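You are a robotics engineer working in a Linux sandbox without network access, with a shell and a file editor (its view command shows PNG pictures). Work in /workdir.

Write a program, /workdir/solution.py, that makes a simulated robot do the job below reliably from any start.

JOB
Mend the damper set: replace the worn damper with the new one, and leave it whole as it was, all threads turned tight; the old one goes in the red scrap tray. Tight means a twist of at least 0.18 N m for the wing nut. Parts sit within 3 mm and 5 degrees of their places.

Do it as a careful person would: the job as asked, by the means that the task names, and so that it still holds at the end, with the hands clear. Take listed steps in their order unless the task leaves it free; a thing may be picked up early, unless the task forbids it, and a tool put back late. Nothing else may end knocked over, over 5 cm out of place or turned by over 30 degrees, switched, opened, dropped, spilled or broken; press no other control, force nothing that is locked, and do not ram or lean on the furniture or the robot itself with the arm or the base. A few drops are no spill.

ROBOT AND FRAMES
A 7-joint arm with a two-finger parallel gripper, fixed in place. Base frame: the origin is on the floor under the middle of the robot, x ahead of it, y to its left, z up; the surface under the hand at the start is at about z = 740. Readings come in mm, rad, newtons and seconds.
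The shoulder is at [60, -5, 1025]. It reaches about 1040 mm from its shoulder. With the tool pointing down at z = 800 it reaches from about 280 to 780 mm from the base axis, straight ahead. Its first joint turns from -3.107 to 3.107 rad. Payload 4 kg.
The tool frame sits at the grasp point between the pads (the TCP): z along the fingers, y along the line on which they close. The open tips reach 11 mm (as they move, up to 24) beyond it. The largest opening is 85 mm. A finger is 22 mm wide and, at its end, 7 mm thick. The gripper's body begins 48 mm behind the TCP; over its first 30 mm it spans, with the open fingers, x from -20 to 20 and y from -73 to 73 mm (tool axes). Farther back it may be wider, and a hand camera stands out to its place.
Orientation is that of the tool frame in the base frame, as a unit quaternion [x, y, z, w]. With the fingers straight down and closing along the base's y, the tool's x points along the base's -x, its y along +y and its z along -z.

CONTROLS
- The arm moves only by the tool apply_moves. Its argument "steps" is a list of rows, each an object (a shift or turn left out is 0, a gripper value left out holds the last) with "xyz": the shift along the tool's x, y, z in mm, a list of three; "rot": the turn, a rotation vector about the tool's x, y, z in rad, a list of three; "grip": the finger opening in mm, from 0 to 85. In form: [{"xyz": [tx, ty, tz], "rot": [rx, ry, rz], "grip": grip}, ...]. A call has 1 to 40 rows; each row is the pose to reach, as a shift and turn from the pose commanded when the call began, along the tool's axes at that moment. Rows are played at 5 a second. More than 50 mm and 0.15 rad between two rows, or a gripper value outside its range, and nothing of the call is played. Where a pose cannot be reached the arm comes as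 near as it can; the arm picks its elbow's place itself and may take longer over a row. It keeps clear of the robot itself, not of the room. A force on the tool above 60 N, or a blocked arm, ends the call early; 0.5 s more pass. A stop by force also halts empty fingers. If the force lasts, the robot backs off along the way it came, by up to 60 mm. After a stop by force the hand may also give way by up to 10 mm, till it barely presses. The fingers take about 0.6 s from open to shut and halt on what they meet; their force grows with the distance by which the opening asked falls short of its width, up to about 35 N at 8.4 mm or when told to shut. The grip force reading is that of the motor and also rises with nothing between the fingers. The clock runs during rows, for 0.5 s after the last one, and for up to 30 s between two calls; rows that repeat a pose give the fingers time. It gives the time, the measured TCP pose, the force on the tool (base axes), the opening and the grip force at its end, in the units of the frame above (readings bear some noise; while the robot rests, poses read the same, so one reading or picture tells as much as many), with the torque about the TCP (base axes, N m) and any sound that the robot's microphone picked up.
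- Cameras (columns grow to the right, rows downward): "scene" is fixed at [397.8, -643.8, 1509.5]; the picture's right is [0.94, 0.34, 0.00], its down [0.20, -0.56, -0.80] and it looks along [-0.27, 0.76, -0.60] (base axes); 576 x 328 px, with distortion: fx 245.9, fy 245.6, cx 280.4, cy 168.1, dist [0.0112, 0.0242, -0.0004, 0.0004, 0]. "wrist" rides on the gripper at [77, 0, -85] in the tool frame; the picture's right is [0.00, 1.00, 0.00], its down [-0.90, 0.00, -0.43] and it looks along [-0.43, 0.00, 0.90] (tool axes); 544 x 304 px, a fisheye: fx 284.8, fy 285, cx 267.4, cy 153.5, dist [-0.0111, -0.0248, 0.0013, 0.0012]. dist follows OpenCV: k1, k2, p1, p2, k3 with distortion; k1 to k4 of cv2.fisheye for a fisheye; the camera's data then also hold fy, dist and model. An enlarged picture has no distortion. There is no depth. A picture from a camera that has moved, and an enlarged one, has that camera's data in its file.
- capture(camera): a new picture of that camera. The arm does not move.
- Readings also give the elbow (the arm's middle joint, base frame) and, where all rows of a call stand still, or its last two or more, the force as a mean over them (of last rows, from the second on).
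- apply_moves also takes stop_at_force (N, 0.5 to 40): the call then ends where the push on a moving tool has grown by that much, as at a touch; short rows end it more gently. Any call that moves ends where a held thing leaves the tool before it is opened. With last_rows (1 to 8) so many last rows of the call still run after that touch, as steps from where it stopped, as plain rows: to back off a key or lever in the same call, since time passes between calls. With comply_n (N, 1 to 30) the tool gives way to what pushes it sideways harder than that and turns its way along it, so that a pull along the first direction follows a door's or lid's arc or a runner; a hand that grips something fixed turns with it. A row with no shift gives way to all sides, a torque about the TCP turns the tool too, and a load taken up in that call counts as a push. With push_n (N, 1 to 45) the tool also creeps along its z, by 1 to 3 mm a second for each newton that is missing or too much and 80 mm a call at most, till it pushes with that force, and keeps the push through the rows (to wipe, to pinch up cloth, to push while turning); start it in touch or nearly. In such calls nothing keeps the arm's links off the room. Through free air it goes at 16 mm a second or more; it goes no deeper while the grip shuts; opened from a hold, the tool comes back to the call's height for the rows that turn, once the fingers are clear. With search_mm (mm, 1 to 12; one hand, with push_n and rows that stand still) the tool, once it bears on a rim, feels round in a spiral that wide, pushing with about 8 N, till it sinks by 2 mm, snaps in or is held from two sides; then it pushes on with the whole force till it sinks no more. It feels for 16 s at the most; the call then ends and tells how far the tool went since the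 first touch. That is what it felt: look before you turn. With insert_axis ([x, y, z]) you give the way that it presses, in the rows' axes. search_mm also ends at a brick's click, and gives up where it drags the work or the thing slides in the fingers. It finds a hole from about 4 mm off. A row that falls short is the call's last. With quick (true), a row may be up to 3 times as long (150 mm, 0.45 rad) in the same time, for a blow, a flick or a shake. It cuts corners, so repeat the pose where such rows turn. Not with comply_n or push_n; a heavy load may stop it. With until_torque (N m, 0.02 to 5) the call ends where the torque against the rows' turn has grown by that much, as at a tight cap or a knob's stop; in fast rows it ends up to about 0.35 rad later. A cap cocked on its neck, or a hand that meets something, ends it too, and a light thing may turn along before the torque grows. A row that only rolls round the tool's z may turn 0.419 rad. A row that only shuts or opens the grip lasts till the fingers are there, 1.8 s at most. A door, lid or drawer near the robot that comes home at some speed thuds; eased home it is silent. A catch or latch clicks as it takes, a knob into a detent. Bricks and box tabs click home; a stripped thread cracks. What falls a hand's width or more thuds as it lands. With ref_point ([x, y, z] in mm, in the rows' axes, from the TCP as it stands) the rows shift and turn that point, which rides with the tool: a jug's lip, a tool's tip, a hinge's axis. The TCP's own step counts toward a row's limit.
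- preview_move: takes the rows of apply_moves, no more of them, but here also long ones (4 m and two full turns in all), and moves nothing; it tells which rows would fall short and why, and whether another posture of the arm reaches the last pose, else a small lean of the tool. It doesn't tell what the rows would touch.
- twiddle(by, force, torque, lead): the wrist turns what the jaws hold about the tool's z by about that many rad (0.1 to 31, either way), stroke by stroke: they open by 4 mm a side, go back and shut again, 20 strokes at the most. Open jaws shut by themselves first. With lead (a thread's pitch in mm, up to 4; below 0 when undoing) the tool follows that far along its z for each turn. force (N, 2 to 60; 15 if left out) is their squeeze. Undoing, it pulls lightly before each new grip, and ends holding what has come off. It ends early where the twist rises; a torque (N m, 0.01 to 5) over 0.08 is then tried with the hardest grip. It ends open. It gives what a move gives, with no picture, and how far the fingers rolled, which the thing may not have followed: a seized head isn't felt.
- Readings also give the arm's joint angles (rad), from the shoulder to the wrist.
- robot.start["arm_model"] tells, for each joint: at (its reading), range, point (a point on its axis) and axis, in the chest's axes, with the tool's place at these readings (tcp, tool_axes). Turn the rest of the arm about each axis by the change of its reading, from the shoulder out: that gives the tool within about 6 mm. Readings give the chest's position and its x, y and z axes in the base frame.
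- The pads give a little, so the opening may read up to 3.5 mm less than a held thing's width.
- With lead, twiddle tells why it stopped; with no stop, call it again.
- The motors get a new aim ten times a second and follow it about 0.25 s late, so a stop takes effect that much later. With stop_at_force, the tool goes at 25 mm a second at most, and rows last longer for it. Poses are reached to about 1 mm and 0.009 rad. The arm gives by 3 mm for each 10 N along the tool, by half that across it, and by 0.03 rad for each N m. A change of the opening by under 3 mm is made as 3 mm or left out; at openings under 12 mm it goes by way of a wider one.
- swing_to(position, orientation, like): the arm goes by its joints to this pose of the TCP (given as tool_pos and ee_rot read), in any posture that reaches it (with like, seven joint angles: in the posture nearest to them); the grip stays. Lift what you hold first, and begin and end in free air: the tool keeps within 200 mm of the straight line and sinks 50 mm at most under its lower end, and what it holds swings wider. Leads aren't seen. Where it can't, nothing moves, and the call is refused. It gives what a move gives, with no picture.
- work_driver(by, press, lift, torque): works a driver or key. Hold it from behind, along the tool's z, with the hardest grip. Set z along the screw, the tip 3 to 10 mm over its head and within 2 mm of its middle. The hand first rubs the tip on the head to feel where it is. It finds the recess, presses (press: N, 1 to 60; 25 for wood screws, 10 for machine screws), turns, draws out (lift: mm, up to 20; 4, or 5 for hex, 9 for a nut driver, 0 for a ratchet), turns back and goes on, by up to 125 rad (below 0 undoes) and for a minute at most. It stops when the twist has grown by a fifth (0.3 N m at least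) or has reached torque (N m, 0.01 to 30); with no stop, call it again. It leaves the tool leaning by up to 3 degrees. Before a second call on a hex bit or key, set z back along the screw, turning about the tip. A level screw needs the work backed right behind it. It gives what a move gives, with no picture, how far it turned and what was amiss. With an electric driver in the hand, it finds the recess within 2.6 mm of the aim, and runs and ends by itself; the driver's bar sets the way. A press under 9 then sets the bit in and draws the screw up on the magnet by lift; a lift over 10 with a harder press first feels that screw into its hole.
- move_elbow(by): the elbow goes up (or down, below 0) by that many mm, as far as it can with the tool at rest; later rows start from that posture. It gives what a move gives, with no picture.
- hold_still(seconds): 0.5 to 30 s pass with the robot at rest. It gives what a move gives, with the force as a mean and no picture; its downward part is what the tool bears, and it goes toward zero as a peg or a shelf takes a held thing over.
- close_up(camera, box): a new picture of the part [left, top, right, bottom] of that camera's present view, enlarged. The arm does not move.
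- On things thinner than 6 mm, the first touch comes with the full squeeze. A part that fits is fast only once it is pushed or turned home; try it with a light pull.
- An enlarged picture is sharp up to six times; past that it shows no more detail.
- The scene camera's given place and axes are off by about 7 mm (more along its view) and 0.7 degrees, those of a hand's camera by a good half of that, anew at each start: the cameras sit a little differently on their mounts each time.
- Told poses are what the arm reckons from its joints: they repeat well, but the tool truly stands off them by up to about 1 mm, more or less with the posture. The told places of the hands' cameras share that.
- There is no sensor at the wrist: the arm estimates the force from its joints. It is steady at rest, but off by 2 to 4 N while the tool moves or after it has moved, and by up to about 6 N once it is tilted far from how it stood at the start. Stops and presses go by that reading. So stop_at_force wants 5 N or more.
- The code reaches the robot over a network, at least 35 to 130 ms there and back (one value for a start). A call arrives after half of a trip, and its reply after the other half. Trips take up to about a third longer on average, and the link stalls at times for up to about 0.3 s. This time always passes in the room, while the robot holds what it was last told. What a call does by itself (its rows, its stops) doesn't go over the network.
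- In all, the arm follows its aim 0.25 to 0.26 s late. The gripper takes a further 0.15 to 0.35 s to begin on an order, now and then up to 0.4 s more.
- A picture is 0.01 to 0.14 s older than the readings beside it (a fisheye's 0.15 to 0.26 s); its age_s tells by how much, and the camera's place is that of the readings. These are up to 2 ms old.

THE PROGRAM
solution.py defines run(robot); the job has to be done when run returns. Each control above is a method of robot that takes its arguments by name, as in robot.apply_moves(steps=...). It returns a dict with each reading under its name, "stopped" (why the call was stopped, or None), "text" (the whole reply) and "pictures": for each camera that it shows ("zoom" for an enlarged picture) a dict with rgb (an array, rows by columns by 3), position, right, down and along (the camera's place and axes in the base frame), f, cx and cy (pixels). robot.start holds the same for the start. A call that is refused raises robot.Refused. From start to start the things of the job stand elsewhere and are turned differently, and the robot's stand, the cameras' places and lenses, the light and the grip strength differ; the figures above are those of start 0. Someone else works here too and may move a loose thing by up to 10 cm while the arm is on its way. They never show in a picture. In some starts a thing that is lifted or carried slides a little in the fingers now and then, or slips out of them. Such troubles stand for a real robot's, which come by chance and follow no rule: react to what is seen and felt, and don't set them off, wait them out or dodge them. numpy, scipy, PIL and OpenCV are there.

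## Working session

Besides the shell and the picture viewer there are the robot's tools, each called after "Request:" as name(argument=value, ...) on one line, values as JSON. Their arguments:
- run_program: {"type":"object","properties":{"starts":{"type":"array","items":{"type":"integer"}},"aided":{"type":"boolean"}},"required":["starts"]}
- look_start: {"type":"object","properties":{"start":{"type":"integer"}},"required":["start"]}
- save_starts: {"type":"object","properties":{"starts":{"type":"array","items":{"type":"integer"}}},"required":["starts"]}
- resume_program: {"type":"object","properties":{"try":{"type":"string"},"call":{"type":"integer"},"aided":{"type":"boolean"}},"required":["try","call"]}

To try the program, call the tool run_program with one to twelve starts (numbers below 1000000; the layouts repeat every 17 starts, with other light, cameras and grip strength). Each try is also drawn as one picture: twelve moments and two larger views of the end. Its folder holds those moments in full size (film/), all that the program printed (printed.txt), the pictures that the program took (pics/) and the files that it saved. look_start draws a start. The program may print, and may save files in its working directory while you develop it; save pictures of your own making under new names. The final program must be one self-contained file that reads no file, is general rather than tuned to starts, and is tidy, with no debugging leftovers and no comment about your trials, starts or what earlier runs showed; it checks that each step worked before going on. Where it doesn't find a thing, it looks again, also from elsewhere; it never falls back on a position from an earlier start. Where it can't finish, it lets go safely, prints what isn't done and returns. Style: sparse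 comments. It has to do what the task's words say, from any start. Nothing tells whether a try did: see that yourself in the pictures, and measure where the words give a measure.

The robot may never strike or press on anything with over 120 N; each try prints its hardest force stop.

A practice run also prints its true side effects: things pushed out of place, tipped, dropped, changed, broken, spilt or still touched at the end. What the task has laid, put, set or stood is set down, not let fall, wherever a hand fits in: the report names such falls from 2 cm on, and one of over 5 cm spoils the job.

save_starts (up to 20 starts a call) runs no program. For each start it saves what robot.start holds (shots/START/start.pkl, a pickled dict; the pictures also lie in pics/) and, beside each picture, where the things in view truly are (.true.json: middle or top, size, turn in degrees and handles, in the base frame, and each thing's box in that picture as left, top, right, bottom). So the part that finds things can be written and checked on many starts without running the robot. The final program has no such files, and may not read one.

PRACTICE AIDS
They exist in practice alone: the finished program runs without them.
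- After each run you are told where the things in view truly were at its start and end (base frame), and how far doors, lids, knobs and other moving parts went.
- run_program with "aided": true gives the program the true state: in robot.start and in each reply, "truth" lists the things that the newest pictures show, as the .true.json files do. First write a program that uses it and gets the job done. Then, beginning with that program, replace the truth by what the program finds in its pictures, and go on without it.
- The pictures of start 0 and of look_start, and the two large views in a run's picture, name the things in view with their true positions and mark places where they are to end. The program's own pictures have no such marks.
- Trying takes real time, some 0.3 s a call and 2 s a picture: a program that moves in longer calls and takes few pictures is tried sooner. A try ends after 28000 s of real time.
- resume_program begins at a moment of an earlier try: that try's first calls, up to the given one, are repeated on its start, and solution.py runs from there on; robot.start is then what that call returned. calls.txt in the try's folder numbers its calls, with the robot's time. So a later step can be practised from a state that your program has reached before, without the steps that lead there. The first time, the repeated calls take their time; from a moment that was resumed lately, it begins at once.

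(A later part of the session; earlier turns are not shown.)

```bash
cd /workdir && wc -l src/*.py dev/*.py && cat runs/014_start9/log.txt | tail -40 && ls runs/014_start9
```

```text
   89 src/a_head.py
   97 src/b_shape.py
  195 src/c_vision.py
  140 src/d_models.py
   88 src/e_find.py
  241 src/f_arm.py
  208 src/g_bench.py
  132 src/h_damper.py
  120 dev/base.py
   90 dev/dbg.py
   20 dev/e1.py
   45 dev/e2.py
    5 dev/e3.py
  231 dev/f_arm_old.py
   29 dev/lib.py
   17 dev/m2.py
   32 dev/m3.py
   81 dev/measure.py
   10 dev/mont.py
    4 dev/tri.py
 1874 total
[2 1s]   scan hints<find_set<run 0 [(0.78, array([461., 353.]))]
[2 1s]   scan hints<find_set<run 0 [(0.79, array([574., 130.])), (0.49, array([ 688., -266.])), (0.49, array([574.,  22.]))]
[6 12s]   scan spot_set<find_set<run 2 [(0.94, array([578., 110.]))]
[8 13s]   fit spot_set<find_set<run SET [3] 0.55 [580.08 110.35 750.05] rv[ 0.2 -0.1  0.3] d [ 2.08  0.35 10.05] [ 0.22 -0.08  0.33]
[8 13s]   fit spot_set<find_set<run SET [3] 0.62 [580.1  110.64 749.79] rv[ 0.1 -0.1  0.3] d [ 0.03  0.3  -0.26] [-0.11  0.03 -0.05]
[8 13s]   fit spot_set<find_set<run SET [3] 0.37 [580.16 109.9  749.31] rv[   0.1    0.4 -179.7] d [ 0.08 -0.45 -0.74] [ 0.46 -0.11 -0.03]
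[24 36s]   fit calibrate<run SET [4, 5, 6, 7, 8] 0.63 [579.49 110.49 740.14] rv[-0.   0.1 -0. ] d [-0.62 -0.15  0.14] [-0.04  0.13 -0.29]
[24 36s] mount [-4.26 -1.98  8.8  -7.03 -1.08  3.86  1.92]
[35 53s] SAVED surveyed
[38 59s] spot new damper [ 359.46 -209.49  740.  ] [-220. -320.    0.]
[42 64s]   scan search<find_damper<ready_damper 13 [(0.52, array([645., -87.])), (0.31, array([ 677., -329.])), (0.26, array([680., -98.]))]
[46 69s]   scan search<find_damper<ready_damper 14 [(0.53, array([494., -15.])), (0.34, array([480., -35.])), (0.32, array([525., -27.]))]
[56 86s]   scan measure_damper<find_damper<ready_damper 15 [(-0.01, array([498., -15.]))]
[56 86s]   scan measure_damper<find_damper<ready_damper 16 [(0.07, array([498., -14.]))]
[56 86s]   fit best:measure_damper<find_damper<ready_damper DAMPER [15, 16] 0.3 [502.23 -21.32 759.6 ] rv[98.4  0.9 -3.1]
[60 91s]   scan search<find_damper<ready_damper 18 [(0.36, array([521., -20.])), (0.32, array([549.,  -2.])), (0.27, array([479., -34.]))]
[64 95s]   scan search<find_damper<ready_damper 19 [(0.17, array([502., 234.])), (0.11, array([520., 249.])), (0.09, array([659., 234.]))]
[68 100s]   scan search<find_damper<ready_damper 20 [(0.22, array([176., 328.])), (0.22, array([194., 357.])), (0.2, array([205., 336.]))]
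[68 100s] TROUBLE find_damper<ready_damper<run the new damper is nowhere to be seen
001_first_shots.pkl
002_spot_set.pkl
003_spot_set.pkl
004_calibrate.pkl
005_calibrate.pkl
006_calibrate.pkl
007_calibrate.pkl
008_calibrate.pkl
009_survey.pkl
010_survey.pkl
011_survey.pkl
012_free_spot.pkl
013_search.pkl
014_search.pkl
015_look_round.pkl
016_look_round.pkl
017_measure_damper.pkl
018_search.pkl
019_search.pkl
020_search.pkl
calls.txt
film
film.png
fits.pickle
log.txt
pics
printed.txt
solution.py
state_surveyed_35.pickle
```

```bash
cd /workdir && cat src/a_head.py src/b_shape.py src/c_vision.py
```

```text
"""Replaces the worn damper of the damper set.

Lengths are in mm, angles in rad. A pose is a pair (position, rotation matrix).
"""
from copy import copy
from functools import cached_property, lru_cache

import cv2
import numpy as np
from scipy.spatial.transform import Rotation

PI = np.pi
EX, EY, EZ = np.eye(3)
TABLE = 740.0


class Trouble(Exception):
    """A step that cannot be finished."""


class Lost(Trouble):
    """The thing in hand has left the fingers."""


def vec(*v):
    return np.array(v, float)


def norm(v):
    return np.linalg.norm(v, axis=-1)


def unit(v):
    return v / np.maximum(norm(v), 1e-9)[..., None]


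def turn(w):
    return cv2.Rodrigues(np.asarray(w, float))[0]


def rotvec(R):
    return Rotation.from_matrix(R).as_rotvec()


def wrap(a, period=2 * PI):
    return (a + period / 2) % period - period / 2


def ramp(x, lo, hi):
    return np.clip((x - lo) / (hi - lo), 0, 1)


def heading(v):
    return float(np.arctan2(v[1], v[0]))


def put(pose, points):
    return points @ pose[1].T + pose[0]


def chain(a, b):
    return put(a, b[0]), a[1] @ b[1]


def inverse(pose):
    return -pose[0] @ pose[1], pose[1].T


def nudge(pose, x):
    return pose[0] + x[:3], turn(x[3:6]) @ pose[1]


def raised(pose, dz):
    return pose[0] + dz * EZ, pose[1]


def level(x, y, yaw=0.0, height=0.0):
    return vec(x, y, TABLE + height), turn(yaw * EZ)


def lattice(*axes):
    return np.stack(np.meshgrid(*axes, indexing="ij"), -1).reshape(-1, len(axes)).astype(float)


def pointing(yaw, tilt=0.0):
    """Tool axes with the camera on the side `yaw`; a tilt swings the fingers that way and lifts the camera."""
    return turn(yaw * EZ) @ turn(-tilt * EY) @ np.diag([1.0, -1.0, -1.0])


# ---------------------------------------------------------------- shapes

class Shape:
    """A union of convex prisms, with samples along the edges that show in pictures."""

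    def __init__(self, step=2.0):
        self.step = step
        self.solids = []
        self.rows = []

    def _edge(self, points, tangent, n1, n2, radius=0.0, outline=False):
        for p, t in zip(points, np.broadcast_to(tangent, points.shape)):
            self.rows.append(np.r_[p, t, n1, n2, radius, outline])

    def _spread(self, a, b):
        n = max(1, int(norm(b - a) / self.step + 0.37))
        return a + np.outer((np.arange(n) + 0.5) / n, b - a)

    def prism(self, polygon, lo, hi, axes=np.eye(3), origin=0.0, edges=True, rounded=()):
        """A counter-clockwise polygon in the first two axes, drawn out along the third."""
        polygon = np.array(polygon, float)
        low, high = (np.c_[polygon, np.full(len(polygon), w)] @ axes + origin for w in (lo, hi))
        side = unit(np.roll(polygon, -1, 0) - polygon)
        out = np.c_[side[:, 1], -side[:, 0], 0 * side[:, 0]] @ axes
        normals = np.vstack([out, -axes[2], axes[2]])
        offsets = (normals * np.vstack([low, low[0], high[0]])).sum(1)
        self.solids.append((normals, offsets, np.vstack([low, high])))
        for i in range(len(polygon) if edges else 0):
            j = (i + 1) % len(polygon)
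            for ring, cap in ((low, -axes[2]), (high, axes[2])):
                self._edge(self._spread(ring[i], ring[j]), unit(ring[j] - ring[i]), out[i], cap)
            self._edge(self._spread(low[i], high[i]), axes[2], out[i - 1], out[i], outline=i in rounded)

    def box(self, x, y, z, edges=True):
        self.prism([(x[0], y[0]), (x[1], y[0]), (x[1], y[1]), (x[0], y[1])], *z, edges=edges)

    def rod(self, a, b, radius, edges=True):
        a, b = vec(*a), vec(*b)
        w = unit(b - a)
        u = unit(np.cross(w, np.eye(3)[np.argmin(abs(w))]))
        angles = np.arange(10) * PI / 5
        circle = radius * np.c_[np.cos(angles), np.sin(angles)]
        self.prism(circle, 0, norm(b - a), np.array([u, np.cross(w, u), w]), a, edges=False)
        for r in (radius, -radius) if edges else ():
            self._edge(self._spread(a, b), w, 0 * w, 0 * w, r)

    def ring(self, centre, radius, facing=1, wall=0):
        """A level circle; wall is +1 for the rim of a rod, -1 for the rim of a hole."""
        for a in np.linspace(0, 2 * PI, max(16, int(2 * PI * radius / self.step + 0.37)), endpoint=False):
            out = vec(np.cos(a), np.sin(a), 0)
            self._edge((centre + radius * out)[None], np.cross(EZ, out), facing * EZ, out if wall > 0 else facing * EZ)

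    def mark(self, a, b):
        """A short edge that shows from every side."""
        for point in (a, (a + b) / 2, b):
            self._edge(point[None], unit(b - a), 0 * a, 0 * a, 1e-3)

    def add(self, other, pose, edges=True):
        p, R = pose
        for normals, offsets, corners in other.solids:
            self.solids.append((normals @ R.T, offsets + normals @ R.T @ p, put(pose, corners)))
        for row in other.rows if edges else ():
            self.rows.append(np.r_[put(pose, row[:3]), (row[3:12].reshape(3, 3) @ R.T).ravel(), row[12:]])
        return self

    def done(self):
        rows = np.array(self.rows).reshape(-1, 14)
        self.points, self.tangents, self.n1, self.n2 = (rows[:, i:i + 3] for i in (0, 3, 6, 9))
        self.radii, self.outline = rows[:, 12], rows[:, 13] > 0
        self.corners = np.vstack([solid[2] for solid in self.solids])
        return self

    def samples(self, eye, which=slice(None)):
        points = self.points[which]
        return points + self.radii[which, None] * unit(np.cross(self.tangents[which], points - eye))

    def facing(self, eye):
        view = unit(eye - self.points)
        a, b = (view * self.n1).sum(1), (view * self.n2).sum(1)
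        crease = np.where(self.outline, a * b < 0, np.maximum(a, b) > 0.06)
        return np.where(self.radii != 0, abs((view * self.tangents).sum(1)) < 0.97, crease)

    def hides(self, eye, points, grow=-0.12):
        hidden = np.zeros(len(points), bool)
        rays = points - eye
        for normals, offsets, _ in self.solids:
            rate = rays @ normals.T
            t = (offsets + grow - normals @ eye) / np.where(abs(rate) < 1e-9, 1e-9, rate)
            inward = rate <= -1e-9
            hidden |= np.where(inward, t, 0).max(1) < np.where(inward, 1, t).min(1).clip(None, 1)
        return hidden

    def gap(self, points):
        """A lower bound on each point's distance from the shape; negative inside."""
        return np.min([(points @ normals.T - offsets).max(1) for normals, offsets, _ in self.solids], 0)


# ---------------------------------------------------------------- pictures

CAMERA_AXES = np.array([[0, 1, 0], [-0.9026, 0, -0.4305], [-0.4305, 0, 0.9026]]).T
CAMERA_AXES = Rotation.from_matrix(CAMERA_AXES).as_matrix()
CAMERA_PLACE = vec(77, 0, -84)
MOUNT_SPREAD = vec(4, 4, 4, 0.008, 0.008, 0.008, 0.003)


class Shot:
    """A picture with its camera. A hand camera's mount is corrected by the shared array `mount`."""

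    def __init__(self, picture, tool_pos=None, opening=85.0, mount=None, table=None):
        self.rgb = picture["rgb"]
        self.size = vec(*self.rgb.shape[1::-1])
        self.focal = vec(picture["f"], picture.get("fy", picture["f"]))
        self.centre = vec(picture["cx"], picture["cy"])
        self.lens, self.dist = picture.get("model"), picture.get("dist")
        axes = Rotation.from_matrix(np.array([picture[k] for k in ("right", "down", "along")]).T).as_matrix()
        self.fixed = vec(*picture["position"]), axes
        self.tool = None if tool_pos is None else (vec(*tool_pos), axes @ CAMERA_AXES.T)
        self.opening = round(opening)
        self.mount = np.zeros(7) if mount is None else mount
        self.table = self.table_colour() if table is None else table

    @cached_property
    def tone(self):
        return cv2.GaussianBlur(np.sqrt(self.rgb.astype(np.float32) + 6) * 16, (0, 0), 0.8)

    @cached_property
    def logs(self):
        r, g, b = cv2.split(np.log(cv2.GaussianBlur(self.rgb.astype(np.float32), (0, 0), 0.7) + 8))
        return np.dstack([r - g, b - g, (r + g + b) / 3])

    def table_colour(self):
        points = lattice(np.arange(-900, 900, 15), np.arange(-900, 900, 15), [TABLE])
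        seen = lookup(self.logs, self.project(points[self.sees(points)]))
        return np.median(seen[seen[:, 0] < np.percentile(seen[:, 0], 10) + 0.05], 0)

    @cached_property
    def paint(self):
        """How well each pixel suits each colour, judged against the green of the table."""
        red, blue, light = cv2.split(self.logs - self.table)
        grey = ramp(red, 0.09, 0.16) * ramp(red, 0.34, 0.28) * ramp(blue, -0.06, -0.01)
        return dict(green=ramp(red, 0.15, 0.08), other=ramp(red, 0.08, 0.15), grey=grey,
                    white=grey * ramp(blue, 0.18, 0.12) * ramp(light, -0.15, 0.15),
                    gold=ramp(red, 0.15, 0.25) * ramp(blue, -0.16, -0.3), red=ramp(red, 0.6, 0.8),
                    brown=ramp(red, 0.3, 0.37) * ramp(red, 0.75, 0.6) * ramp(blue, -0.22, -0.14) * ramp(light, 0.55, 0.35))

    @cached_property
    def green(self):
        return cv2.erode(cv2.medianBlur(np.float32(self.paint["green"] > 0.5), 3), np.ones((3, 3)))

    def camera(self, mount=None, tool=None):
        if self.tool is None:
            return self.fixed
        mount = self.mount if mount is None else mount
        return chain(tool or self.tool, nudge((CAMERA_PLACE, CAMERA_AXES), mount))

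    @property
    def eye(self):
        return self.camera()[0]

    def project(self, points, mount=None, tool=None):
        eye, axes = self.camera(mount, tool)
        local = (points - eye) @ axes
        flat = local[..., :2] / np.maximum(local[..., 2:], 1e-3)
        if self.lens:
            r = np.maximum(norm(flat), 1e-9)[..., None]
            k = self.dist
            if self.lens == "fisheye":
                a = np.arctan(r)
                flat = flat * a / r * (1 + a ** 2 * (k[0] + a ** 2 * (k[1] + a ** 2 * (k[2] + a ** 2 * k[3]))))
            else:
                flat = flat * (1 + k[0] * r ** 2 + k[1] * r ** 4)
        return self.centre + flat * self.focal * (1 + (self.mount if mount is None else mount)[6])

    def from_tool(self):
        """The same picture, with the tool's frame as its world."""
        shot = copy(self)
        shot.tool = np.zeros(3), np.eye(3)
        return shot

    def colour(self, name, points):
        return lookup(self.paint[name], self.project(points)) * self.sees(points)

    def inside(self, uv, margin=2):
        return ((uv > margin) & (uv < self.size - 1 - margin)).all(-1)

    def sees(self, points, margin=2):
        """Which points are in the picture and not behind the fingers."""
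        flat = points.reshape(-1, 3)
        seen = self.inside(self.project(flat), margin)
        if self.tool is not None:
            back = inverse(self.tool)
            seen[seen] = ~fingers(self.opening).hides(put(back, self.eye), put(back, flat[seen]), 1.0)
        return seen.reshape(points.shape[:-1])


def lookup(image, uv):
    flat = uv.reshape(-1, 2).astype(np.float32)
    count = len(flat)
    grid = np.resize(flat, (count // 1024 + 1, 1024, 2)) if count else np.zeros((1, 1024, 2), np.float32)
    values = cv2.remap(image, grid, None, cv2.INTER_LINEAR, borderMode=cv2.BORDER_REPLICATE)
    return values.reshape((-1,) + image.shape[2:])[:count].reshape(uv.shape[:-1] + image.shape[2:])


def visible_edges(shot, shape, pose, others=()):
    eye = put(inverse(pose), shot.eye)
    which = np.flatnonzero(shape.facing(eye))
    which = which[shot.sees(put(pose, shape.samples(eye, which)), 4)]
    local = shape.samples(eye, which)
    hidden = shape.hides(eye, local)
    for other, other_pose in others:
        back = inverse(other_pose)
        hidden |= other.hides(put(back, shot.eye), put(back, put(pose, local)), 0.5)
    return which[~hidden], local[~hidden]


def match_edges(shot, shape, pose, reach, others=()):
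    """Finds each visible edge sample in the picture, within about `reach` mm of where it should be."""
    which, local = visible_edges(shot, shape, pose, others)
    points = put(pose, local)
    uv = shot.project(points)
    along = unit(shot.project(points + 0.1 * shape.tangents[which] @ pose[1].T) - uv)
    across = along[:, ::-1] * [1, -1]
    scale = shot.focal[0] / norm(points - shot.eye)
    sigma = np.maximum(reach * scale / 2, 0.9)
    span = int(2.5 * sigma.max(initial=1)) + 3
    steps = np.arange(-span, span + 1)
    line = uv[:, None] + steps[:, None] * across[:, None]
    smear = np.clip(0.25 * scale, 0.7, 2.0)[:, None, None] * along[:, None]
    profile = np.mean([lookup(shot.tone, line + k * smear) for k in range(-2, 3)], 0)
    slope = norm(np.gradient(profile, axis=1))
    middle = slope[:, 1:-1]
    peak = (middle >= slope[:, :-2]) & (middle > slope[:, 2:]) & (middle > 2.5)
    merit = peak * np.minimum(middle, 20) * np.exp(-0.5 * (steps[1:-1] / sigma[:, None]) ** 2)
    best, rows = merit.argmax(1), np.arange(len(uv))
    a, b, c = (slope[rows, best + k] for k in range(3))
    shift = steps[best + 1] + 0.5 * (a - c) / np.minimum(a - 2 * b + c, -1e-6)
    found = (merit[rows, best] > 0) & (abs(shift) < 2.5 * sigma)
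    return dict(which=which[found], local=local[found], uv=(uv + shift[:, None] * across)[found],
                across=across[found], weight=np.minimum(b / 10, 1)[found], sigma=sigma[found],
                scale=scale[found], shift=shift[found], tried=len(uv))


def agreement(matches):
    """The share of edge samples that have an edge right where they should."""
    close = sum((abs(m["shift"]) < np.maximum(0.25 * m["scale"], 0.8)).sum() for m in matches)
    return close / max(sum(m["tried"] for m in matches), 20)


def fit(shots, shape, pose, spread, reaches, others=(), calibrate=False, play=0.25):
    """Aligns a shape with the edges in the shots and returns its pose and their agreement.

    spread is how far the pose may be off (3 shifts, 3 turns); play is the arm's error from shot to shot.
    """
    mount = shots[0].mount
    wobble = np.tile(vec(1, 1, 1, 0.002, 0.002, 0.002) * (play if len(shots) > 1 else 1e-4), len(shots))
    prior = np.r_[spread, MOUNT_SPREAD if calibrate else np.full(7, 1e-6), wobble]
    x = np.zeros(len(prior))
    x[6:13] = mount
    aim = np.zeros(len(prior))
    aim[6:13] = 0 if calibrate else mount
    tools = [shot.tool for shot in shots]

    def residual(i, m, y):
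        tool = tools[i] and nudge(tools[i], y[13 + 6 * i:])
        uv = shots[i].project(put(nudge(pose, y), m["local"]), y[6:13], tool)
        return ((uv - m["uv"]) * m["across"]).sum(1)

    def match(reach):
        for i, shot in enumerate(shots):
            shot.tool = tools[i] and nudge(tools[i], x[13 + 6 * i:])
        return [match_edges(shot, shape, nudge(pose, x), reach, others) for shot in shots]

    for reach in reaches:
        matches = match(reach)
        for _ in range(3):
            H, g = np.diag(prior ** -2.0), (x - aim) / prior ** 2
            for i, m in enumerate(matches):
                free = np.r_[0:13 if calibrate else 6, 13 + 6 * i:19 + 6 * i]
                r = residual(i, m, x)
                J = np.array([residual(i, m, x + 1e-5 * (np.arange(len(x)) == k)) - r for k in free]).T / 1e-5
                w = m["weight"] / (1 + (r / (0.6 * m["sigma"])) ** 2) / (1.5 * m["sigma"]) ** 2
                H[np.ix_(free, free)] += J.T @ (w[:, None] * J)
                g[free] += J.T @ (w * r)
            x -= np.linalg.solve(H, g)
        if calibrate:
            mount[:] = x[6:13]
    score = agreement(match(0.3))
    for shot, tool in zip(shots, tools):
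        shot.tool = tool
    return nudge(pose, x), score
```

```bash
cd /workdir && cat src/d_models.py src/e_find.py
```

```text
# ---------------------------------------------------------------- the parts
# The set's frame lies on the table under the rail's middle, with y along the rail.
# A damper's frame lies between the ends of its head, z up, with the wire on its -y side.

SIDE_VIEW, END_VIEW = np.array([EX, EZ, -EY]), np.array([EY, EZ, EX])
SLOTS = [(vec(0, -68.6 + 29 * i, 84.6), np.eye(3)) for i in range(6)]
WIRE_TIP = vec(0, -13.5, -57.3)
GUIDE_TOP, RAIL_SEAT, RAIL_TOP, STUD_TOP, STUD_Y = 57.5, 100.0, 116.0, 122.0, 108.0
TRAY_FLOOR, THREAD_PITCH = 4.0, 1.0


def damper_shape(step):
    shape = Shape(step)
    outline = [(-27, -3.3), (27, -3.3), (27, 3.2), (19.7, 8.6), (7.9, 11), (-7.9, 11), (-19.7, 8.6), (-27, 3.2)]
    shape.prism(outline, -5.9, 5.9, SIDE_VIEW, rounded=(3, 4, 5, 6))
    for x in ((7.8, 26.9), (-26.9, -7.8)):
        shape.prism([(-5.9, -3.3), (-5.9, -5.2), (-0.9, -16.5), (0.9, -16.5), (5.9, -5.2), (5.9, -3.3)], *x, END_VIEW)
    shape.rod((0, -5.9, 3.9), (0, -11.5, 3.9), 1.1)
    shape.rod((0, -11.5, 3.9), (0, -13.5, 1.9), 1.1, False)
    shape.rod((0, -13.5, 1.9), WIRE_TIP, 1.1)
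    shape.mark(WIRE_TIP - 0.4 * EX, WIRE_TIP + 0.4 * EX)
    return shape.done()


def nut_shape():
    shape = Shape(0.8)
    shape.rod((0, 0, 0), (0, 0, 9), 7)
    for z, facing in ((9, 1), (0, -1)):
        shape.ring(z * EZ, 7, facing, wall=1)
        shape.ring(z * EZ, 3.13, facing)
    for s in (1, -1):
        shape.prism([(7, 0), (16, 8.9), (15.6, 17.9), (9.1, 17.9), (5.2, 9)], -1.57, 1.57, SIDE_VIEW * [[s], [1], [s]])
    return shape.done()


def rail_shape():
    shape = Shape(2.5)
    shape.box((-8.9, 8.9), (-120.9, 120.9), (4.1, 16))
    shape.box((-8, 8), (-89.5, 89.5), (0, 4.1), False)
    shape.step = 0.7
    for y in (STUD_Y, -STUD_Y):
        shape.ring(vec(0, y, 16), 3.4)
        shape.ring(vec(0, y, 4.1), 3.4, -1)
    return shape.done()


def frame_shape(fine=True):
    shape = Shape(4.0)
    shape.box((-103, 103), (-135, 135), (0, 12.3))
    shape.box((-11, 11), (-99.5, 99.5), (44.5, GUIDE_TOP), fine)
    for s in (1, -1):
        shape.box(sorted((s * 78.8, s * 100)), (-104, 104), (12.3, 67.8))
        shape.rod((0, s * STUD_Y, 12.3), (0, s * STUD_Y, 104), 6.9)
        shape.rod((0, s * STUD_Y, 104), (0, s * STUD_Y, STUD_TOP - 2), 2.85, fine)
        shape.rod((0, s * STUD_Y, STUD_TOP - 2), (0, s * STUD_Y, STUD_TOP), 1.95, False)
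        if fine:
            shape.ring(vec(0, s * STUD_Y, 104), 6.9, wall=1)
            shape.ring(vec(0, s * STUD_Y, STUD_TOP), 1.95, wall=1)
    for (_, y, _), _ in SLOTS if fine else ():
        shape.ring(vec(0, y + WIRE_TIP[1], GUIDE_TOP), 5.15)
        for side in (y - 4.5, y + 4.5):
            shape.rod((-91, side, 72.9), (91, side, 72.9), 1.4)
            for x in (-94.3, 94.3):
                shape.rod((x, side, 67.8), (x, side, 79), 2.6)
                shape.ring(vec(x, side, 79), 2.6, wall=1)
    return shape


@lru_cache(None)
def set_shape(slots, rail, fine=True):
    shape, damper = frame_shape(fine), damper_shape(4.0)
    for i in slots:
        shape.add(damper, SLOTS[i], fine)
    if rail:
        shape.add(RAIL, (RAIL_SEAT * EZ, np.eye(3)))
    return shape.done()


def stud_shape():
    shape = Shape(0.4)
    shape.rod((0, 0, RAIL_TOP - STUD_TOP), (0, 0, -2), 2.85)
    shape.rod((0, 0, -2), (0, 0, 0), 1.95, False)
    shape.ring(0 * EZ, 1.95, wall=1)
    return shape.done()


def bulk_shape():
    """Bounds of the whole set, for keeping the hand off it."""
    shape = Shape()
    for x, y, z in ((103, 135, 12.3), (100, 104, 68), (97, 85, 79), (27, 85, 96), (16, 124, 134)):
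        shape.box((-x, x), (-y, y), (0, z), False)
    return shape.done()


def tray_shape():
    shape = Shape()
    shape.box((-65, 65), (-75, 75), (0, TRAY_FLOOR), False)
    for s in (1, -1):
        shape.box(sorted((s * 58, s * 67)), (-77, 77), (0, 26), False)
        shape.box((-67, 67), sorted((s * 68, s * 77)), (0, 26), False)
    return shape.done()


def tip_reach(opening):
    return np.interp(opening, [0, 14, 30, 44, 54, 70, 85], [24, 24, 23.2, 21.6, 19.8, 16, 11])


@lru_cache(None)
def fingers(opening):
    """Generous bounds of what the fingers hide from the hand camera."""
    shape, tip, h = Shape(), tip_reach(opening), opening / 2
    for s in (1, -1):
        shape.box((-11, 11), sorted((s * (h + 0.3), s * (h + 8))), (tip - 38, tip), False)
        shape.box((-8, 8), sorted((s * (h + 7), s * (h + 17))), (tip - 38, tip - 3), False)
        shape.box((-19, 19), sorted((s * max(h - 30, 0), s * (h + 42))), (-70, tip - 40), False)
    return shape.done()


@lru_cache(None)
def hand_points(opening):
    """Points on the outside of the hand and its camera, in the tool's frame."""
    tip, h = tip_reach(opening), opening / 2
    knuckle = max(65, h + 32)
    side = np.vstack([lattice(np.linspace(-11, 11, 12), [h + 0.5], [tip]),
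                      lattice([-11, 0, 11], [h + 0.5, h + 7.5], tip - vec(0, 3, 6, 12, 20, 29, 38)),
                      lattice([-8, 0, 8], [h + 16], tip - vec(11, 20, 29)),
                      lattice([-14, 0, 14], [h + 8, h + 19, h + 30], tip - vec(38, 52)),
                      lattice([-20, -7, 7, 20], np.linspace(0, knuckle, 7), [-48]),
                      lattice([-20, -7, 7, 20], [knuckle], [-60, -72, -84]),
                      lattice([-58, -47], [0, 12, 24], [-80, -100, -120]),
                      lattice([80], [0, 22, 45], [-130, -155]),
                      [(x, y, z) for x, z in ((67, -91), (78, -86), (88, -81), (93, -92), (98, -104)) for y in (0, 7, 14)],
                      [(43 * np.cos(a), 43 * np.sin(a), z) for a in np.linspace(0, PI, 10) for z in (-85, -105, -130, -170)]])
    return np.vstack([side, side * [1, -1, 1]])


DAMPER, NUT, RAIL, STUD = damper_shape(1.2), nut_shape(), rail_shape(), stud_shape()
BULK, TRAY = bulk_shape(), tray_shape()


# ---------------------------------------------------------------- finding things

def within(x, y, x0=-1.0, y0=-1.0):
    return lambda u, v: (u < x) & (v < y) & (u > x0) & (v > y0)


def border(x, y, width):
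    return lambda u, v: (u < x + width) & (v < y + width) & ((u > x) | (v > y))


# How a thing looks from above: its height, its size, the cell for the search, and (colour, weight, region).
SET_LOOK = 60, 180, 6, [("gold", 0.4, within(102, 104, 77)), ("gold", -0.4, within(25, 100)), ("other", 0.3, within(90, 115)),
                        ("green", 0.3, border(112, 140, 24)), ("gold", -0.5, border(125, 150, 24)),
                        ("red", -0.5, within(90, 115))]
TRAY_LOOK = 18, 115, 4, [("red", 1, within(62, 72)), ("red", -1, border(67, 77, 10))]
FELT_LOOK = 15, 38, 1.5, [("white", 1, within(25, 4, 9)), ("white", -0.7, within(5.5, 4)), ("white", -1, border(29, 11, 6)),
                          ("other", -0.3, border(29, 24, 6))]
RAIL_LOOK = 14, 140, 3, [("brown", 1, within(118, 7)), ("brown", -1, border(125, 15, 8))]
NUT_LOOK = 8, 30, 1.0, [("grey", 0.6, within(6, 6)), ("grey", 0.4, within(15, 1.5)), ("grey", -1, border(19, 12, 7)),
                        ("other", -0.3, border(19, 12, 7))]


def scan(shot, look, centre, half, count=1):
    """The places round a centre that best show a look, as (score, pose); half a turn is not told apart."""
    height, size, cell, pattern = look
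    span, near = np.arange(-half - size, half + size, cell), np.arange(-int(size / cell), int(size / cell) + 1) * cell
    points = lattice(centre[0] + span, centre[1] + span, [TABLE + height]).reshape(len(span), -1, 3)
    uv, seen = shot.project(points), shot.sees(points)
    layers = {name: np.float32(lookup(shot.paint[name], uv) * seen) for name, _, _ in pattern}
    yaws = np.linspace(0, PI, int(1.5 * size / cell), endpoint=False)
    best, turned = np.full(seen.shape, -1.0), np.zeros(seen.shape)
    for yaw in yaws:
        u, v = abs(lattice(near, near) @ turn(yaw * EZ)[:2, :2]).T.reshape(2, len(near), -1)
        kernels = dict.fromkeys(layers, 0)
        for name, weight, region in pattern:
            kernels[name] += weight * region(u, v) / region(u, v).sum()
        score = sum(cv2.filter2D(layers[name], -1, kernels[name], borderType=cv2.BORDER_CONSTANT) for name in layers)
        turned[score > best] = yaw
        best = np.maximum(best, score)
    best[norm(points[..., :2] - centre[:2]) > half] = -1
    places = []
    for _ in range(count):
        i = np.unravel_index(best.argmax(), best.shape)
        places.append((best[i], level(*points[i][:2], turned[i], height)))
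        best[norm(points - points[i]) < 0.6 * size] = -1
    return places


def resting(shape, R, place):
    """The pose in which a shape, turned by R, lies on the table at a place."""
    return vec(*place[:2], TABLE - (shape.corners @ R[2]).min()), R


def lying(pitch, roll=0.0, yaw=0.0):
    """A damper's axes: at pitch 0 the wire lies under the head, at PI it lies on top."""
    return turn(yaw * EZ) @ turn((PI / 2 + pitch) * EX) @ turn(roll * EZ)


def on_ray(shot, point, z):
    return point + (shot.eye - point) * (z - point[2]) / (shot.eye[2] - point[2])


def damper_guesses(shot, felts):
    for flip in (0, PI):
        for pitch, roll in ((0, 0), (0, 0.38), (0, -0.38), (0.73, 0), (PI / 2, 0), (PI, 0)):
            R = turn(flip * EZ) @ felts[1] @ lying(pitch, roll)
            middle = put(resting(DAMPER, R, felts[0]), -10.5 * EZ)
            yield on_ray(shot, felts[0], middle[2] + 3) - 3 * EZ + 10.5 * R[:, 2], R


def best_fit(shots, shape, guesses, spread, reach, others=()):
    """Fits each guess roughly, the best few finely, and returns the best pose with its agreement."""
    rough = [fit(shots, shape, guess, spread, (reach, 0.6 * reach, 0.35 * reach), others) for guess in guesses]
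    rough.sort(key=lambda result: -result[1])
    fine = [fit(shots, shape, pose, spread, (0.4 * reach, 1.2, 0.8, 0.5), others) for pose, _ in rough[:3]]
    return max(fine, key=lambda result: result[1])


def square(centre, half):
    return centre + lattice([-half, half], [-half, half], [0])


def bare(shots, points):
    """Which points lie over table that one of the shots shows to be bare."""
    ground = points * [1, 1, 0] + TABLE * EZ
    return np.any([(lookup(shot.green, uv) > 0.8) & shot.inside(uv) for shot in shots for uv in [shot.project(ground)]], 0)
```

```bash
cd /workdir && cat src/f_arm.py
```

```text
# ---------------------------------------------------------------- the arm

class Kinematics:
    """The arm as two links with a ball wrist and the elbow up."""

    def __init__(self, start):
        model = start["arm_model"]
        chest = vec(*start["chest position"]), np.array(start["chest axes"], float).T
        points = put(chest, np.array(model["point"]))
        self.shoulder = vec(*points[0][:2], points[1][2])
        self.upper, self.fore = norm(points[3] - points[1]), norm(points[5] - points[3])
        self.hand = norm(put(chest, vec(*model["tcp"])) - points[5])
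        self.reach = self.upper + self.fore - 4.5
        self.limits = np.array(model["range"])[:, 1]

    def wrist(self, pose):
        return pose[0] - self.hand * pose[1][:, 2]

    def stretch(self, pose):
        return norm(self.wrist(pose) - self.shoulder)

    def bearing(self, pose):
        return heading(pose[0] - self.shoulder)

    def twist(self, pose):
        """The hand's turn from where its camera faces away from the shoulder."""
        return wrap(heading(pose[1][:, 1]) + PI / 2 - self.bearing(pose))

    def posture(self, pose):
        way, a, b = self.wrist(pose) - self.shoulder, self.upper, self.fore
        d = np.clip(norm(way), a - b + 1, a + b - 1)
        lean = np.arctan2(norm(way[:2]), way[2]) - np.arccos((a * a + d * d - b * b) / (2 * a * d))
        bend = np.arccos((d * d - a * a - b * b) / (2 * a * b))
        M = (turn(heading(way) * EZ) @ turn((lean + bend) * EY)).T @ pose[1]
        return vec(heading(way), lean, 0, bend, -heading(M[:, 2]), np.arccos(M[2, 2]), heading(M[2]))

    def ease(self, pose):
        """The least margin, about in rad, to a joint's end or a straight wrist; below 0 the pose will not do."""
        q = self.posture(pose)
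        return min((self.limits - 0.08 - abs(q)).min(), q[5] - 0.2, 2.3 - abs(q[4]), (self.reach - self.stretch(pose)) / 100)


class Arm:
    def __init__(self, robot):
        self.robot = robot
        self.model = Kinematics(robot.start)
        self.mount, self.table = np.zeros(7), None
        self.held, self.load = None, np.zeros((0, 3))
        self.hills = []
        self.read(robot.start)
        self.aim = self.pose

    def read(self, reply):
        self.pose = vec(*reply["tool_pos"]), Rotation.from_quat(reply["ee_rot"]).as_matrix()
        self.joints = vec(*reply["joint angles"])
        self.opening = reply["opening"]
        self.force, self.torque = vec(*reply["ft_force"]), vec(*reply["wrist_torque"])
        self.stopped = reply["stopped"]

    @property
    def lag(self):
        """How much higher the tool stands than it was told to."""
        return self.pose[0][2] - self.aim[0][2]

    def check_hold(self):
        if self.held and (self.opening < self.held - 4.5 or "left the" in (self.stopped or "")):
            self.held, self.load = None, self.load[:0]
            raise Lost("it slipped out of the fingers")

    def play(self, poses, **options):
        """Goes through the poses. Returns False where a force, a torque or the arm's reach ended the way."""
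        for first in range(0, len(poses), 40):
            back, part = inverse(self.aim), poses[first:first + 40]
            rows = [chain(back, pose) for pose in part]
            self.read(self.robot.apply_moves(steps=[{"xyz": p.tolist(), "rot": rotvec(R).tolist()} for p, R in rows],
                                             **options))
            short = norm(self.pose[0] - part[-1][0]) > 8 or norm(rotvec(self.pose[1] @ part[-1][1].T)) > 0.06
            self.aim = self.pose if self.stopped or short else part[-1]
            self.check_hold()
            if self.stopped or short:
                return False
        return True

    def line(self, goal, step=20.0, **options):
        (p, R), w = self.aim, rotvec(goal[1] @ self.aim[1].T)
        n = int(max(norm(goal[0] - p) / step, norm(w) / 0.12)) + 1
        return self.play([(p + (goal[0] - p) * k / n, turn(w * k / n) @ R) for k in range(1, n + 1)], **options)

    def rise(self, by, step=15.0, **options):
        return self.line(self.lifted(self.aim, self.aim[0][2] + by) if by > 0 else raised(self.aim, by), step, **options)

    def lower(self, goal, step=2.0):
        """Goes down to the goal or to a touch, and returns how much of the way is left."""
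        for _ in range(4):
            if self.line(goal, step, stop_at_force=6) and self.lag < 1.5:
                return 0.0
            touch = self.aim = self.pose
            if touch[0][2] - goal[0][2] < 2:
                break
            self.rise(-2, 1.0)
            if self.lag > 1.2:
                self.line(touch)
                break
        return self.pose[0][2] - goal[0][2]

    def spin(self, angle, rise=0.0, step=0.4, **options):
        """Rolls the hand about its own axis; a positive angle is counter-clockwise from above."""
        n = min(int(abs(angle) / step) + 1, 40)
        rows = [{"xyz": [0, 0, -rise * k / n], "rot": [0, 0, -angle * k / n]} for k in range(1, n + 1)]
        start, goal = self.aim, chain(self.aim, (-rise * EZ, turn(-angle * EZ)))
        self.read(self.robot.apply_moves(steps=rows, **options))
        turned = angle / 2 + wrap(heading(self.pose[1][:, 0]) - heading(start[1][:, 0]) - angle / 2)
        whole = not self.stopped and abs(turned - angle) < 0.1
        self.aim = goal if whole else chain(start, (-rise * turned / angle * EZ, turn(-turned * EZ)))
        self.check_hold()
        return angle if whole else turned

    def arc(self, start, goal):
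        """Poses on a way round the shoulder that keeps the last joint within its range."""
        model = self.model
        ends = []
        for p, R in (start, goal):
            bearing, twist = model.bearing((p, R)), model.twist((p, R))
            lean = rotvec(turn(-(bearing + twist) * EZ) @ R @ pointing(0).T)
            ends.append(np.r_[bearing, twist, norm((p - model.shoulder)[:2]), p[2], lean])
        change = ends[1] - ends[0]
        length = norm(vec(change[0] * max(ends[0][2], ends[1][2]), change[2], change[3]))
        n = int(max(length / (25 if self.held else 35), (abs(change[0] + change[1]) + norm(change[4:])) / 0.135)) + 1
        poses = []
        for k in range(1, n):
            bearing, twist, radius, z, *lean = ends[0] + change * k / n
            p = vec(*model.shoulder[:2], z) + radius * vec(np.cos(bearing), np.sin(bearing), 0)
            poses.append((p, turn((bearing + twist) * EZ) @ turn(lean) @ pointing(0)))
        return [start] + poses + [goal]

    def shortfall(self, pose, floor):
        """How far the hand and its load lie under the height that is safe for travel."""
        points = put(pose, np.vstack([hand_points(round(self.opening)), self.load]))
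        safe = np.full(len(points), float(floor))
        for frame, half, height in self.hills:
            over = (abs(put(inverse(frame), points)[:, :2]) < half).all(1)
            safe[over] = np.maximum(safe[over], height)
        return (TABLE + safe - points[:, 2]).max()

    def lifted(self, pose, z):
        """The pose raised to z, as far as the arm reaches."""
        rise = z - pose[0][2]
        while rise > 0 and self.model.stretch(raised(pose, rise)) > self.model.reach:
            rise -= 1
        return raised(pose, max(rise, 0))

    def go(self, goal, floor=105.0):
        """Moves through free air: straight up, across at a safe height, and straight down."""
        way = self.arc(self.aim, goal)
        lacks = [self.shortfall(pose, floor) for pose in way]
        height = max((pose[0][2] + lack for pose, lack in zip(way, lacks) if lack > 0), default=0)
        way = [self.lifted(pose, height) for pose in way]
        if way[0][0][2] > self.aim[0][2] + 1 and not self.line(way[0]):
            raise Trouble("the way up is barred")
        self.raise_elbow()
        smooth = all(self.model.ease(pose) > -0.08 for pose in way[3:-1])
        if not (smooth and self.play(way[1:])):
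            if smooth and self.stopped:
                raise Trouble("the hand met something on its way")
            self.swing(goal)
        self.raise_elbow()
        if abs(self.joints[4] - self.model.posture(self.pose)[4]) > 2:
            self.swing(goal)
        if norm(self.aim[0] - goal[0]) > 0.1 and not self.line(goal):
            raise Trouble("the way down is barred")
        self.settle(goal, 1.2, 1)

    def swing(self, goal):
        """Goes by the joints to a pose well over the goal."""
        start, end = (self.lifted(pose, pose[0][2] + self.shortfall(pose, 215)) for pose in (self.aim, goal))
        self.line(start)
        try:
            self.read(self.robot.swing_to(position=end[0].tolist(), like=self.model.posture(end).tolist(),
                                          orientation=Rotation.from_matrix(end[1]).as_quat().tolist()))
        except self.robot.Refused as refusal:
            raise Trouble(f"the arm finds no way: {refusal}")
        self.aim = self.pose
        self.check_hold()
        if norm(self.pose[0] - end[0]) > 10:
            raise Trouble("the hand met something on its way")

    def settle(self, goal, tolerance=0.3, tries=4):
        """Works off what the arm's friction leaves of the way to the goal."""
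        for _ in range(tries):
            if max(norm(self.pose[0] - goal[0]), 100 * norm(rotvec(self.pose[1] @ goal[1].T))) < tolerance:
                break
            self.aim = self.pose
            self.line(goal)
        self.aim = goal

    def raise_elbow(self):
        if abs(self.joints[2]) > 0.55:
            try:
                self.read(self.robot.move_elbow(by=300))
            except self.robot.Refused:
                return
            self.check_hold()

    def grip(self, opening):
        self.held, self.load = None, self.load[:0]
        self.read(self.robot.apply_moves(steps=[{"grip": float(opening)}]))
        return self.opening

    def rest(self):
        self.read(self.robot.hold_still(seconds=0.5))
        self.check_hold()

    def snap(self, points=None):
        """A picture from the hand: whole, or enlarged round the given points."""
        self.rest()
        if points is None:
            picture = self.lens = self.robot.capture(camera="wrist")["pictures"]["wrist"]
        else:
            whole = Shot(self.lens, self.pose[0], self.opening, self.mount, self.table)
            whole.tool = self.pose
            uv = np.clip(whole.project(points), 0, whole.size - 1)
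            half = np.clip(np.ptp(uv, axis=0).max() / 2, 45, 150)
            middle = np.clip((uv.min(0) + uv.max(0)) / 2, half, whole.size - half)
            box = [int(v) for v in np.r_[middle - half, middle + half]]
            picture = self.robot.close_up(camera="wrist", box=box)["pictures"]["zoom"]
        return Shot(picture, self.pose[0], self.opening, self.mount, self.table)

    def view(self, target, distance, yaw, tilt=0.0):
        """Points the hand camera at the target from about that side, as the arm's reach allows."""
        across = unit(np.cross(target - self.model.shoulder, EZ))
        for swerve in (0, 0.5, -0.5, 1, -1, 2, -2):
            for lean in (0, 0.2, -0.2, 0.4, -0.4):
                R = turn(lean * across) @ pointing(yaw + swerve, tilt)
                pose = target - R @ (CAMERA_PLACE + distance * CAMERA_AXES[:, 2]), R
                while self.shortfall(pose, 70) > 0:
                    pose = chain(pose, (-10 * CAMERA_AXES[:, 2], np.eye(3)))
                if self.model.ease(pose) > 0.1:
                    return self.go(pose, 70)
        raise Trouble("a place cannot be looked at")
```

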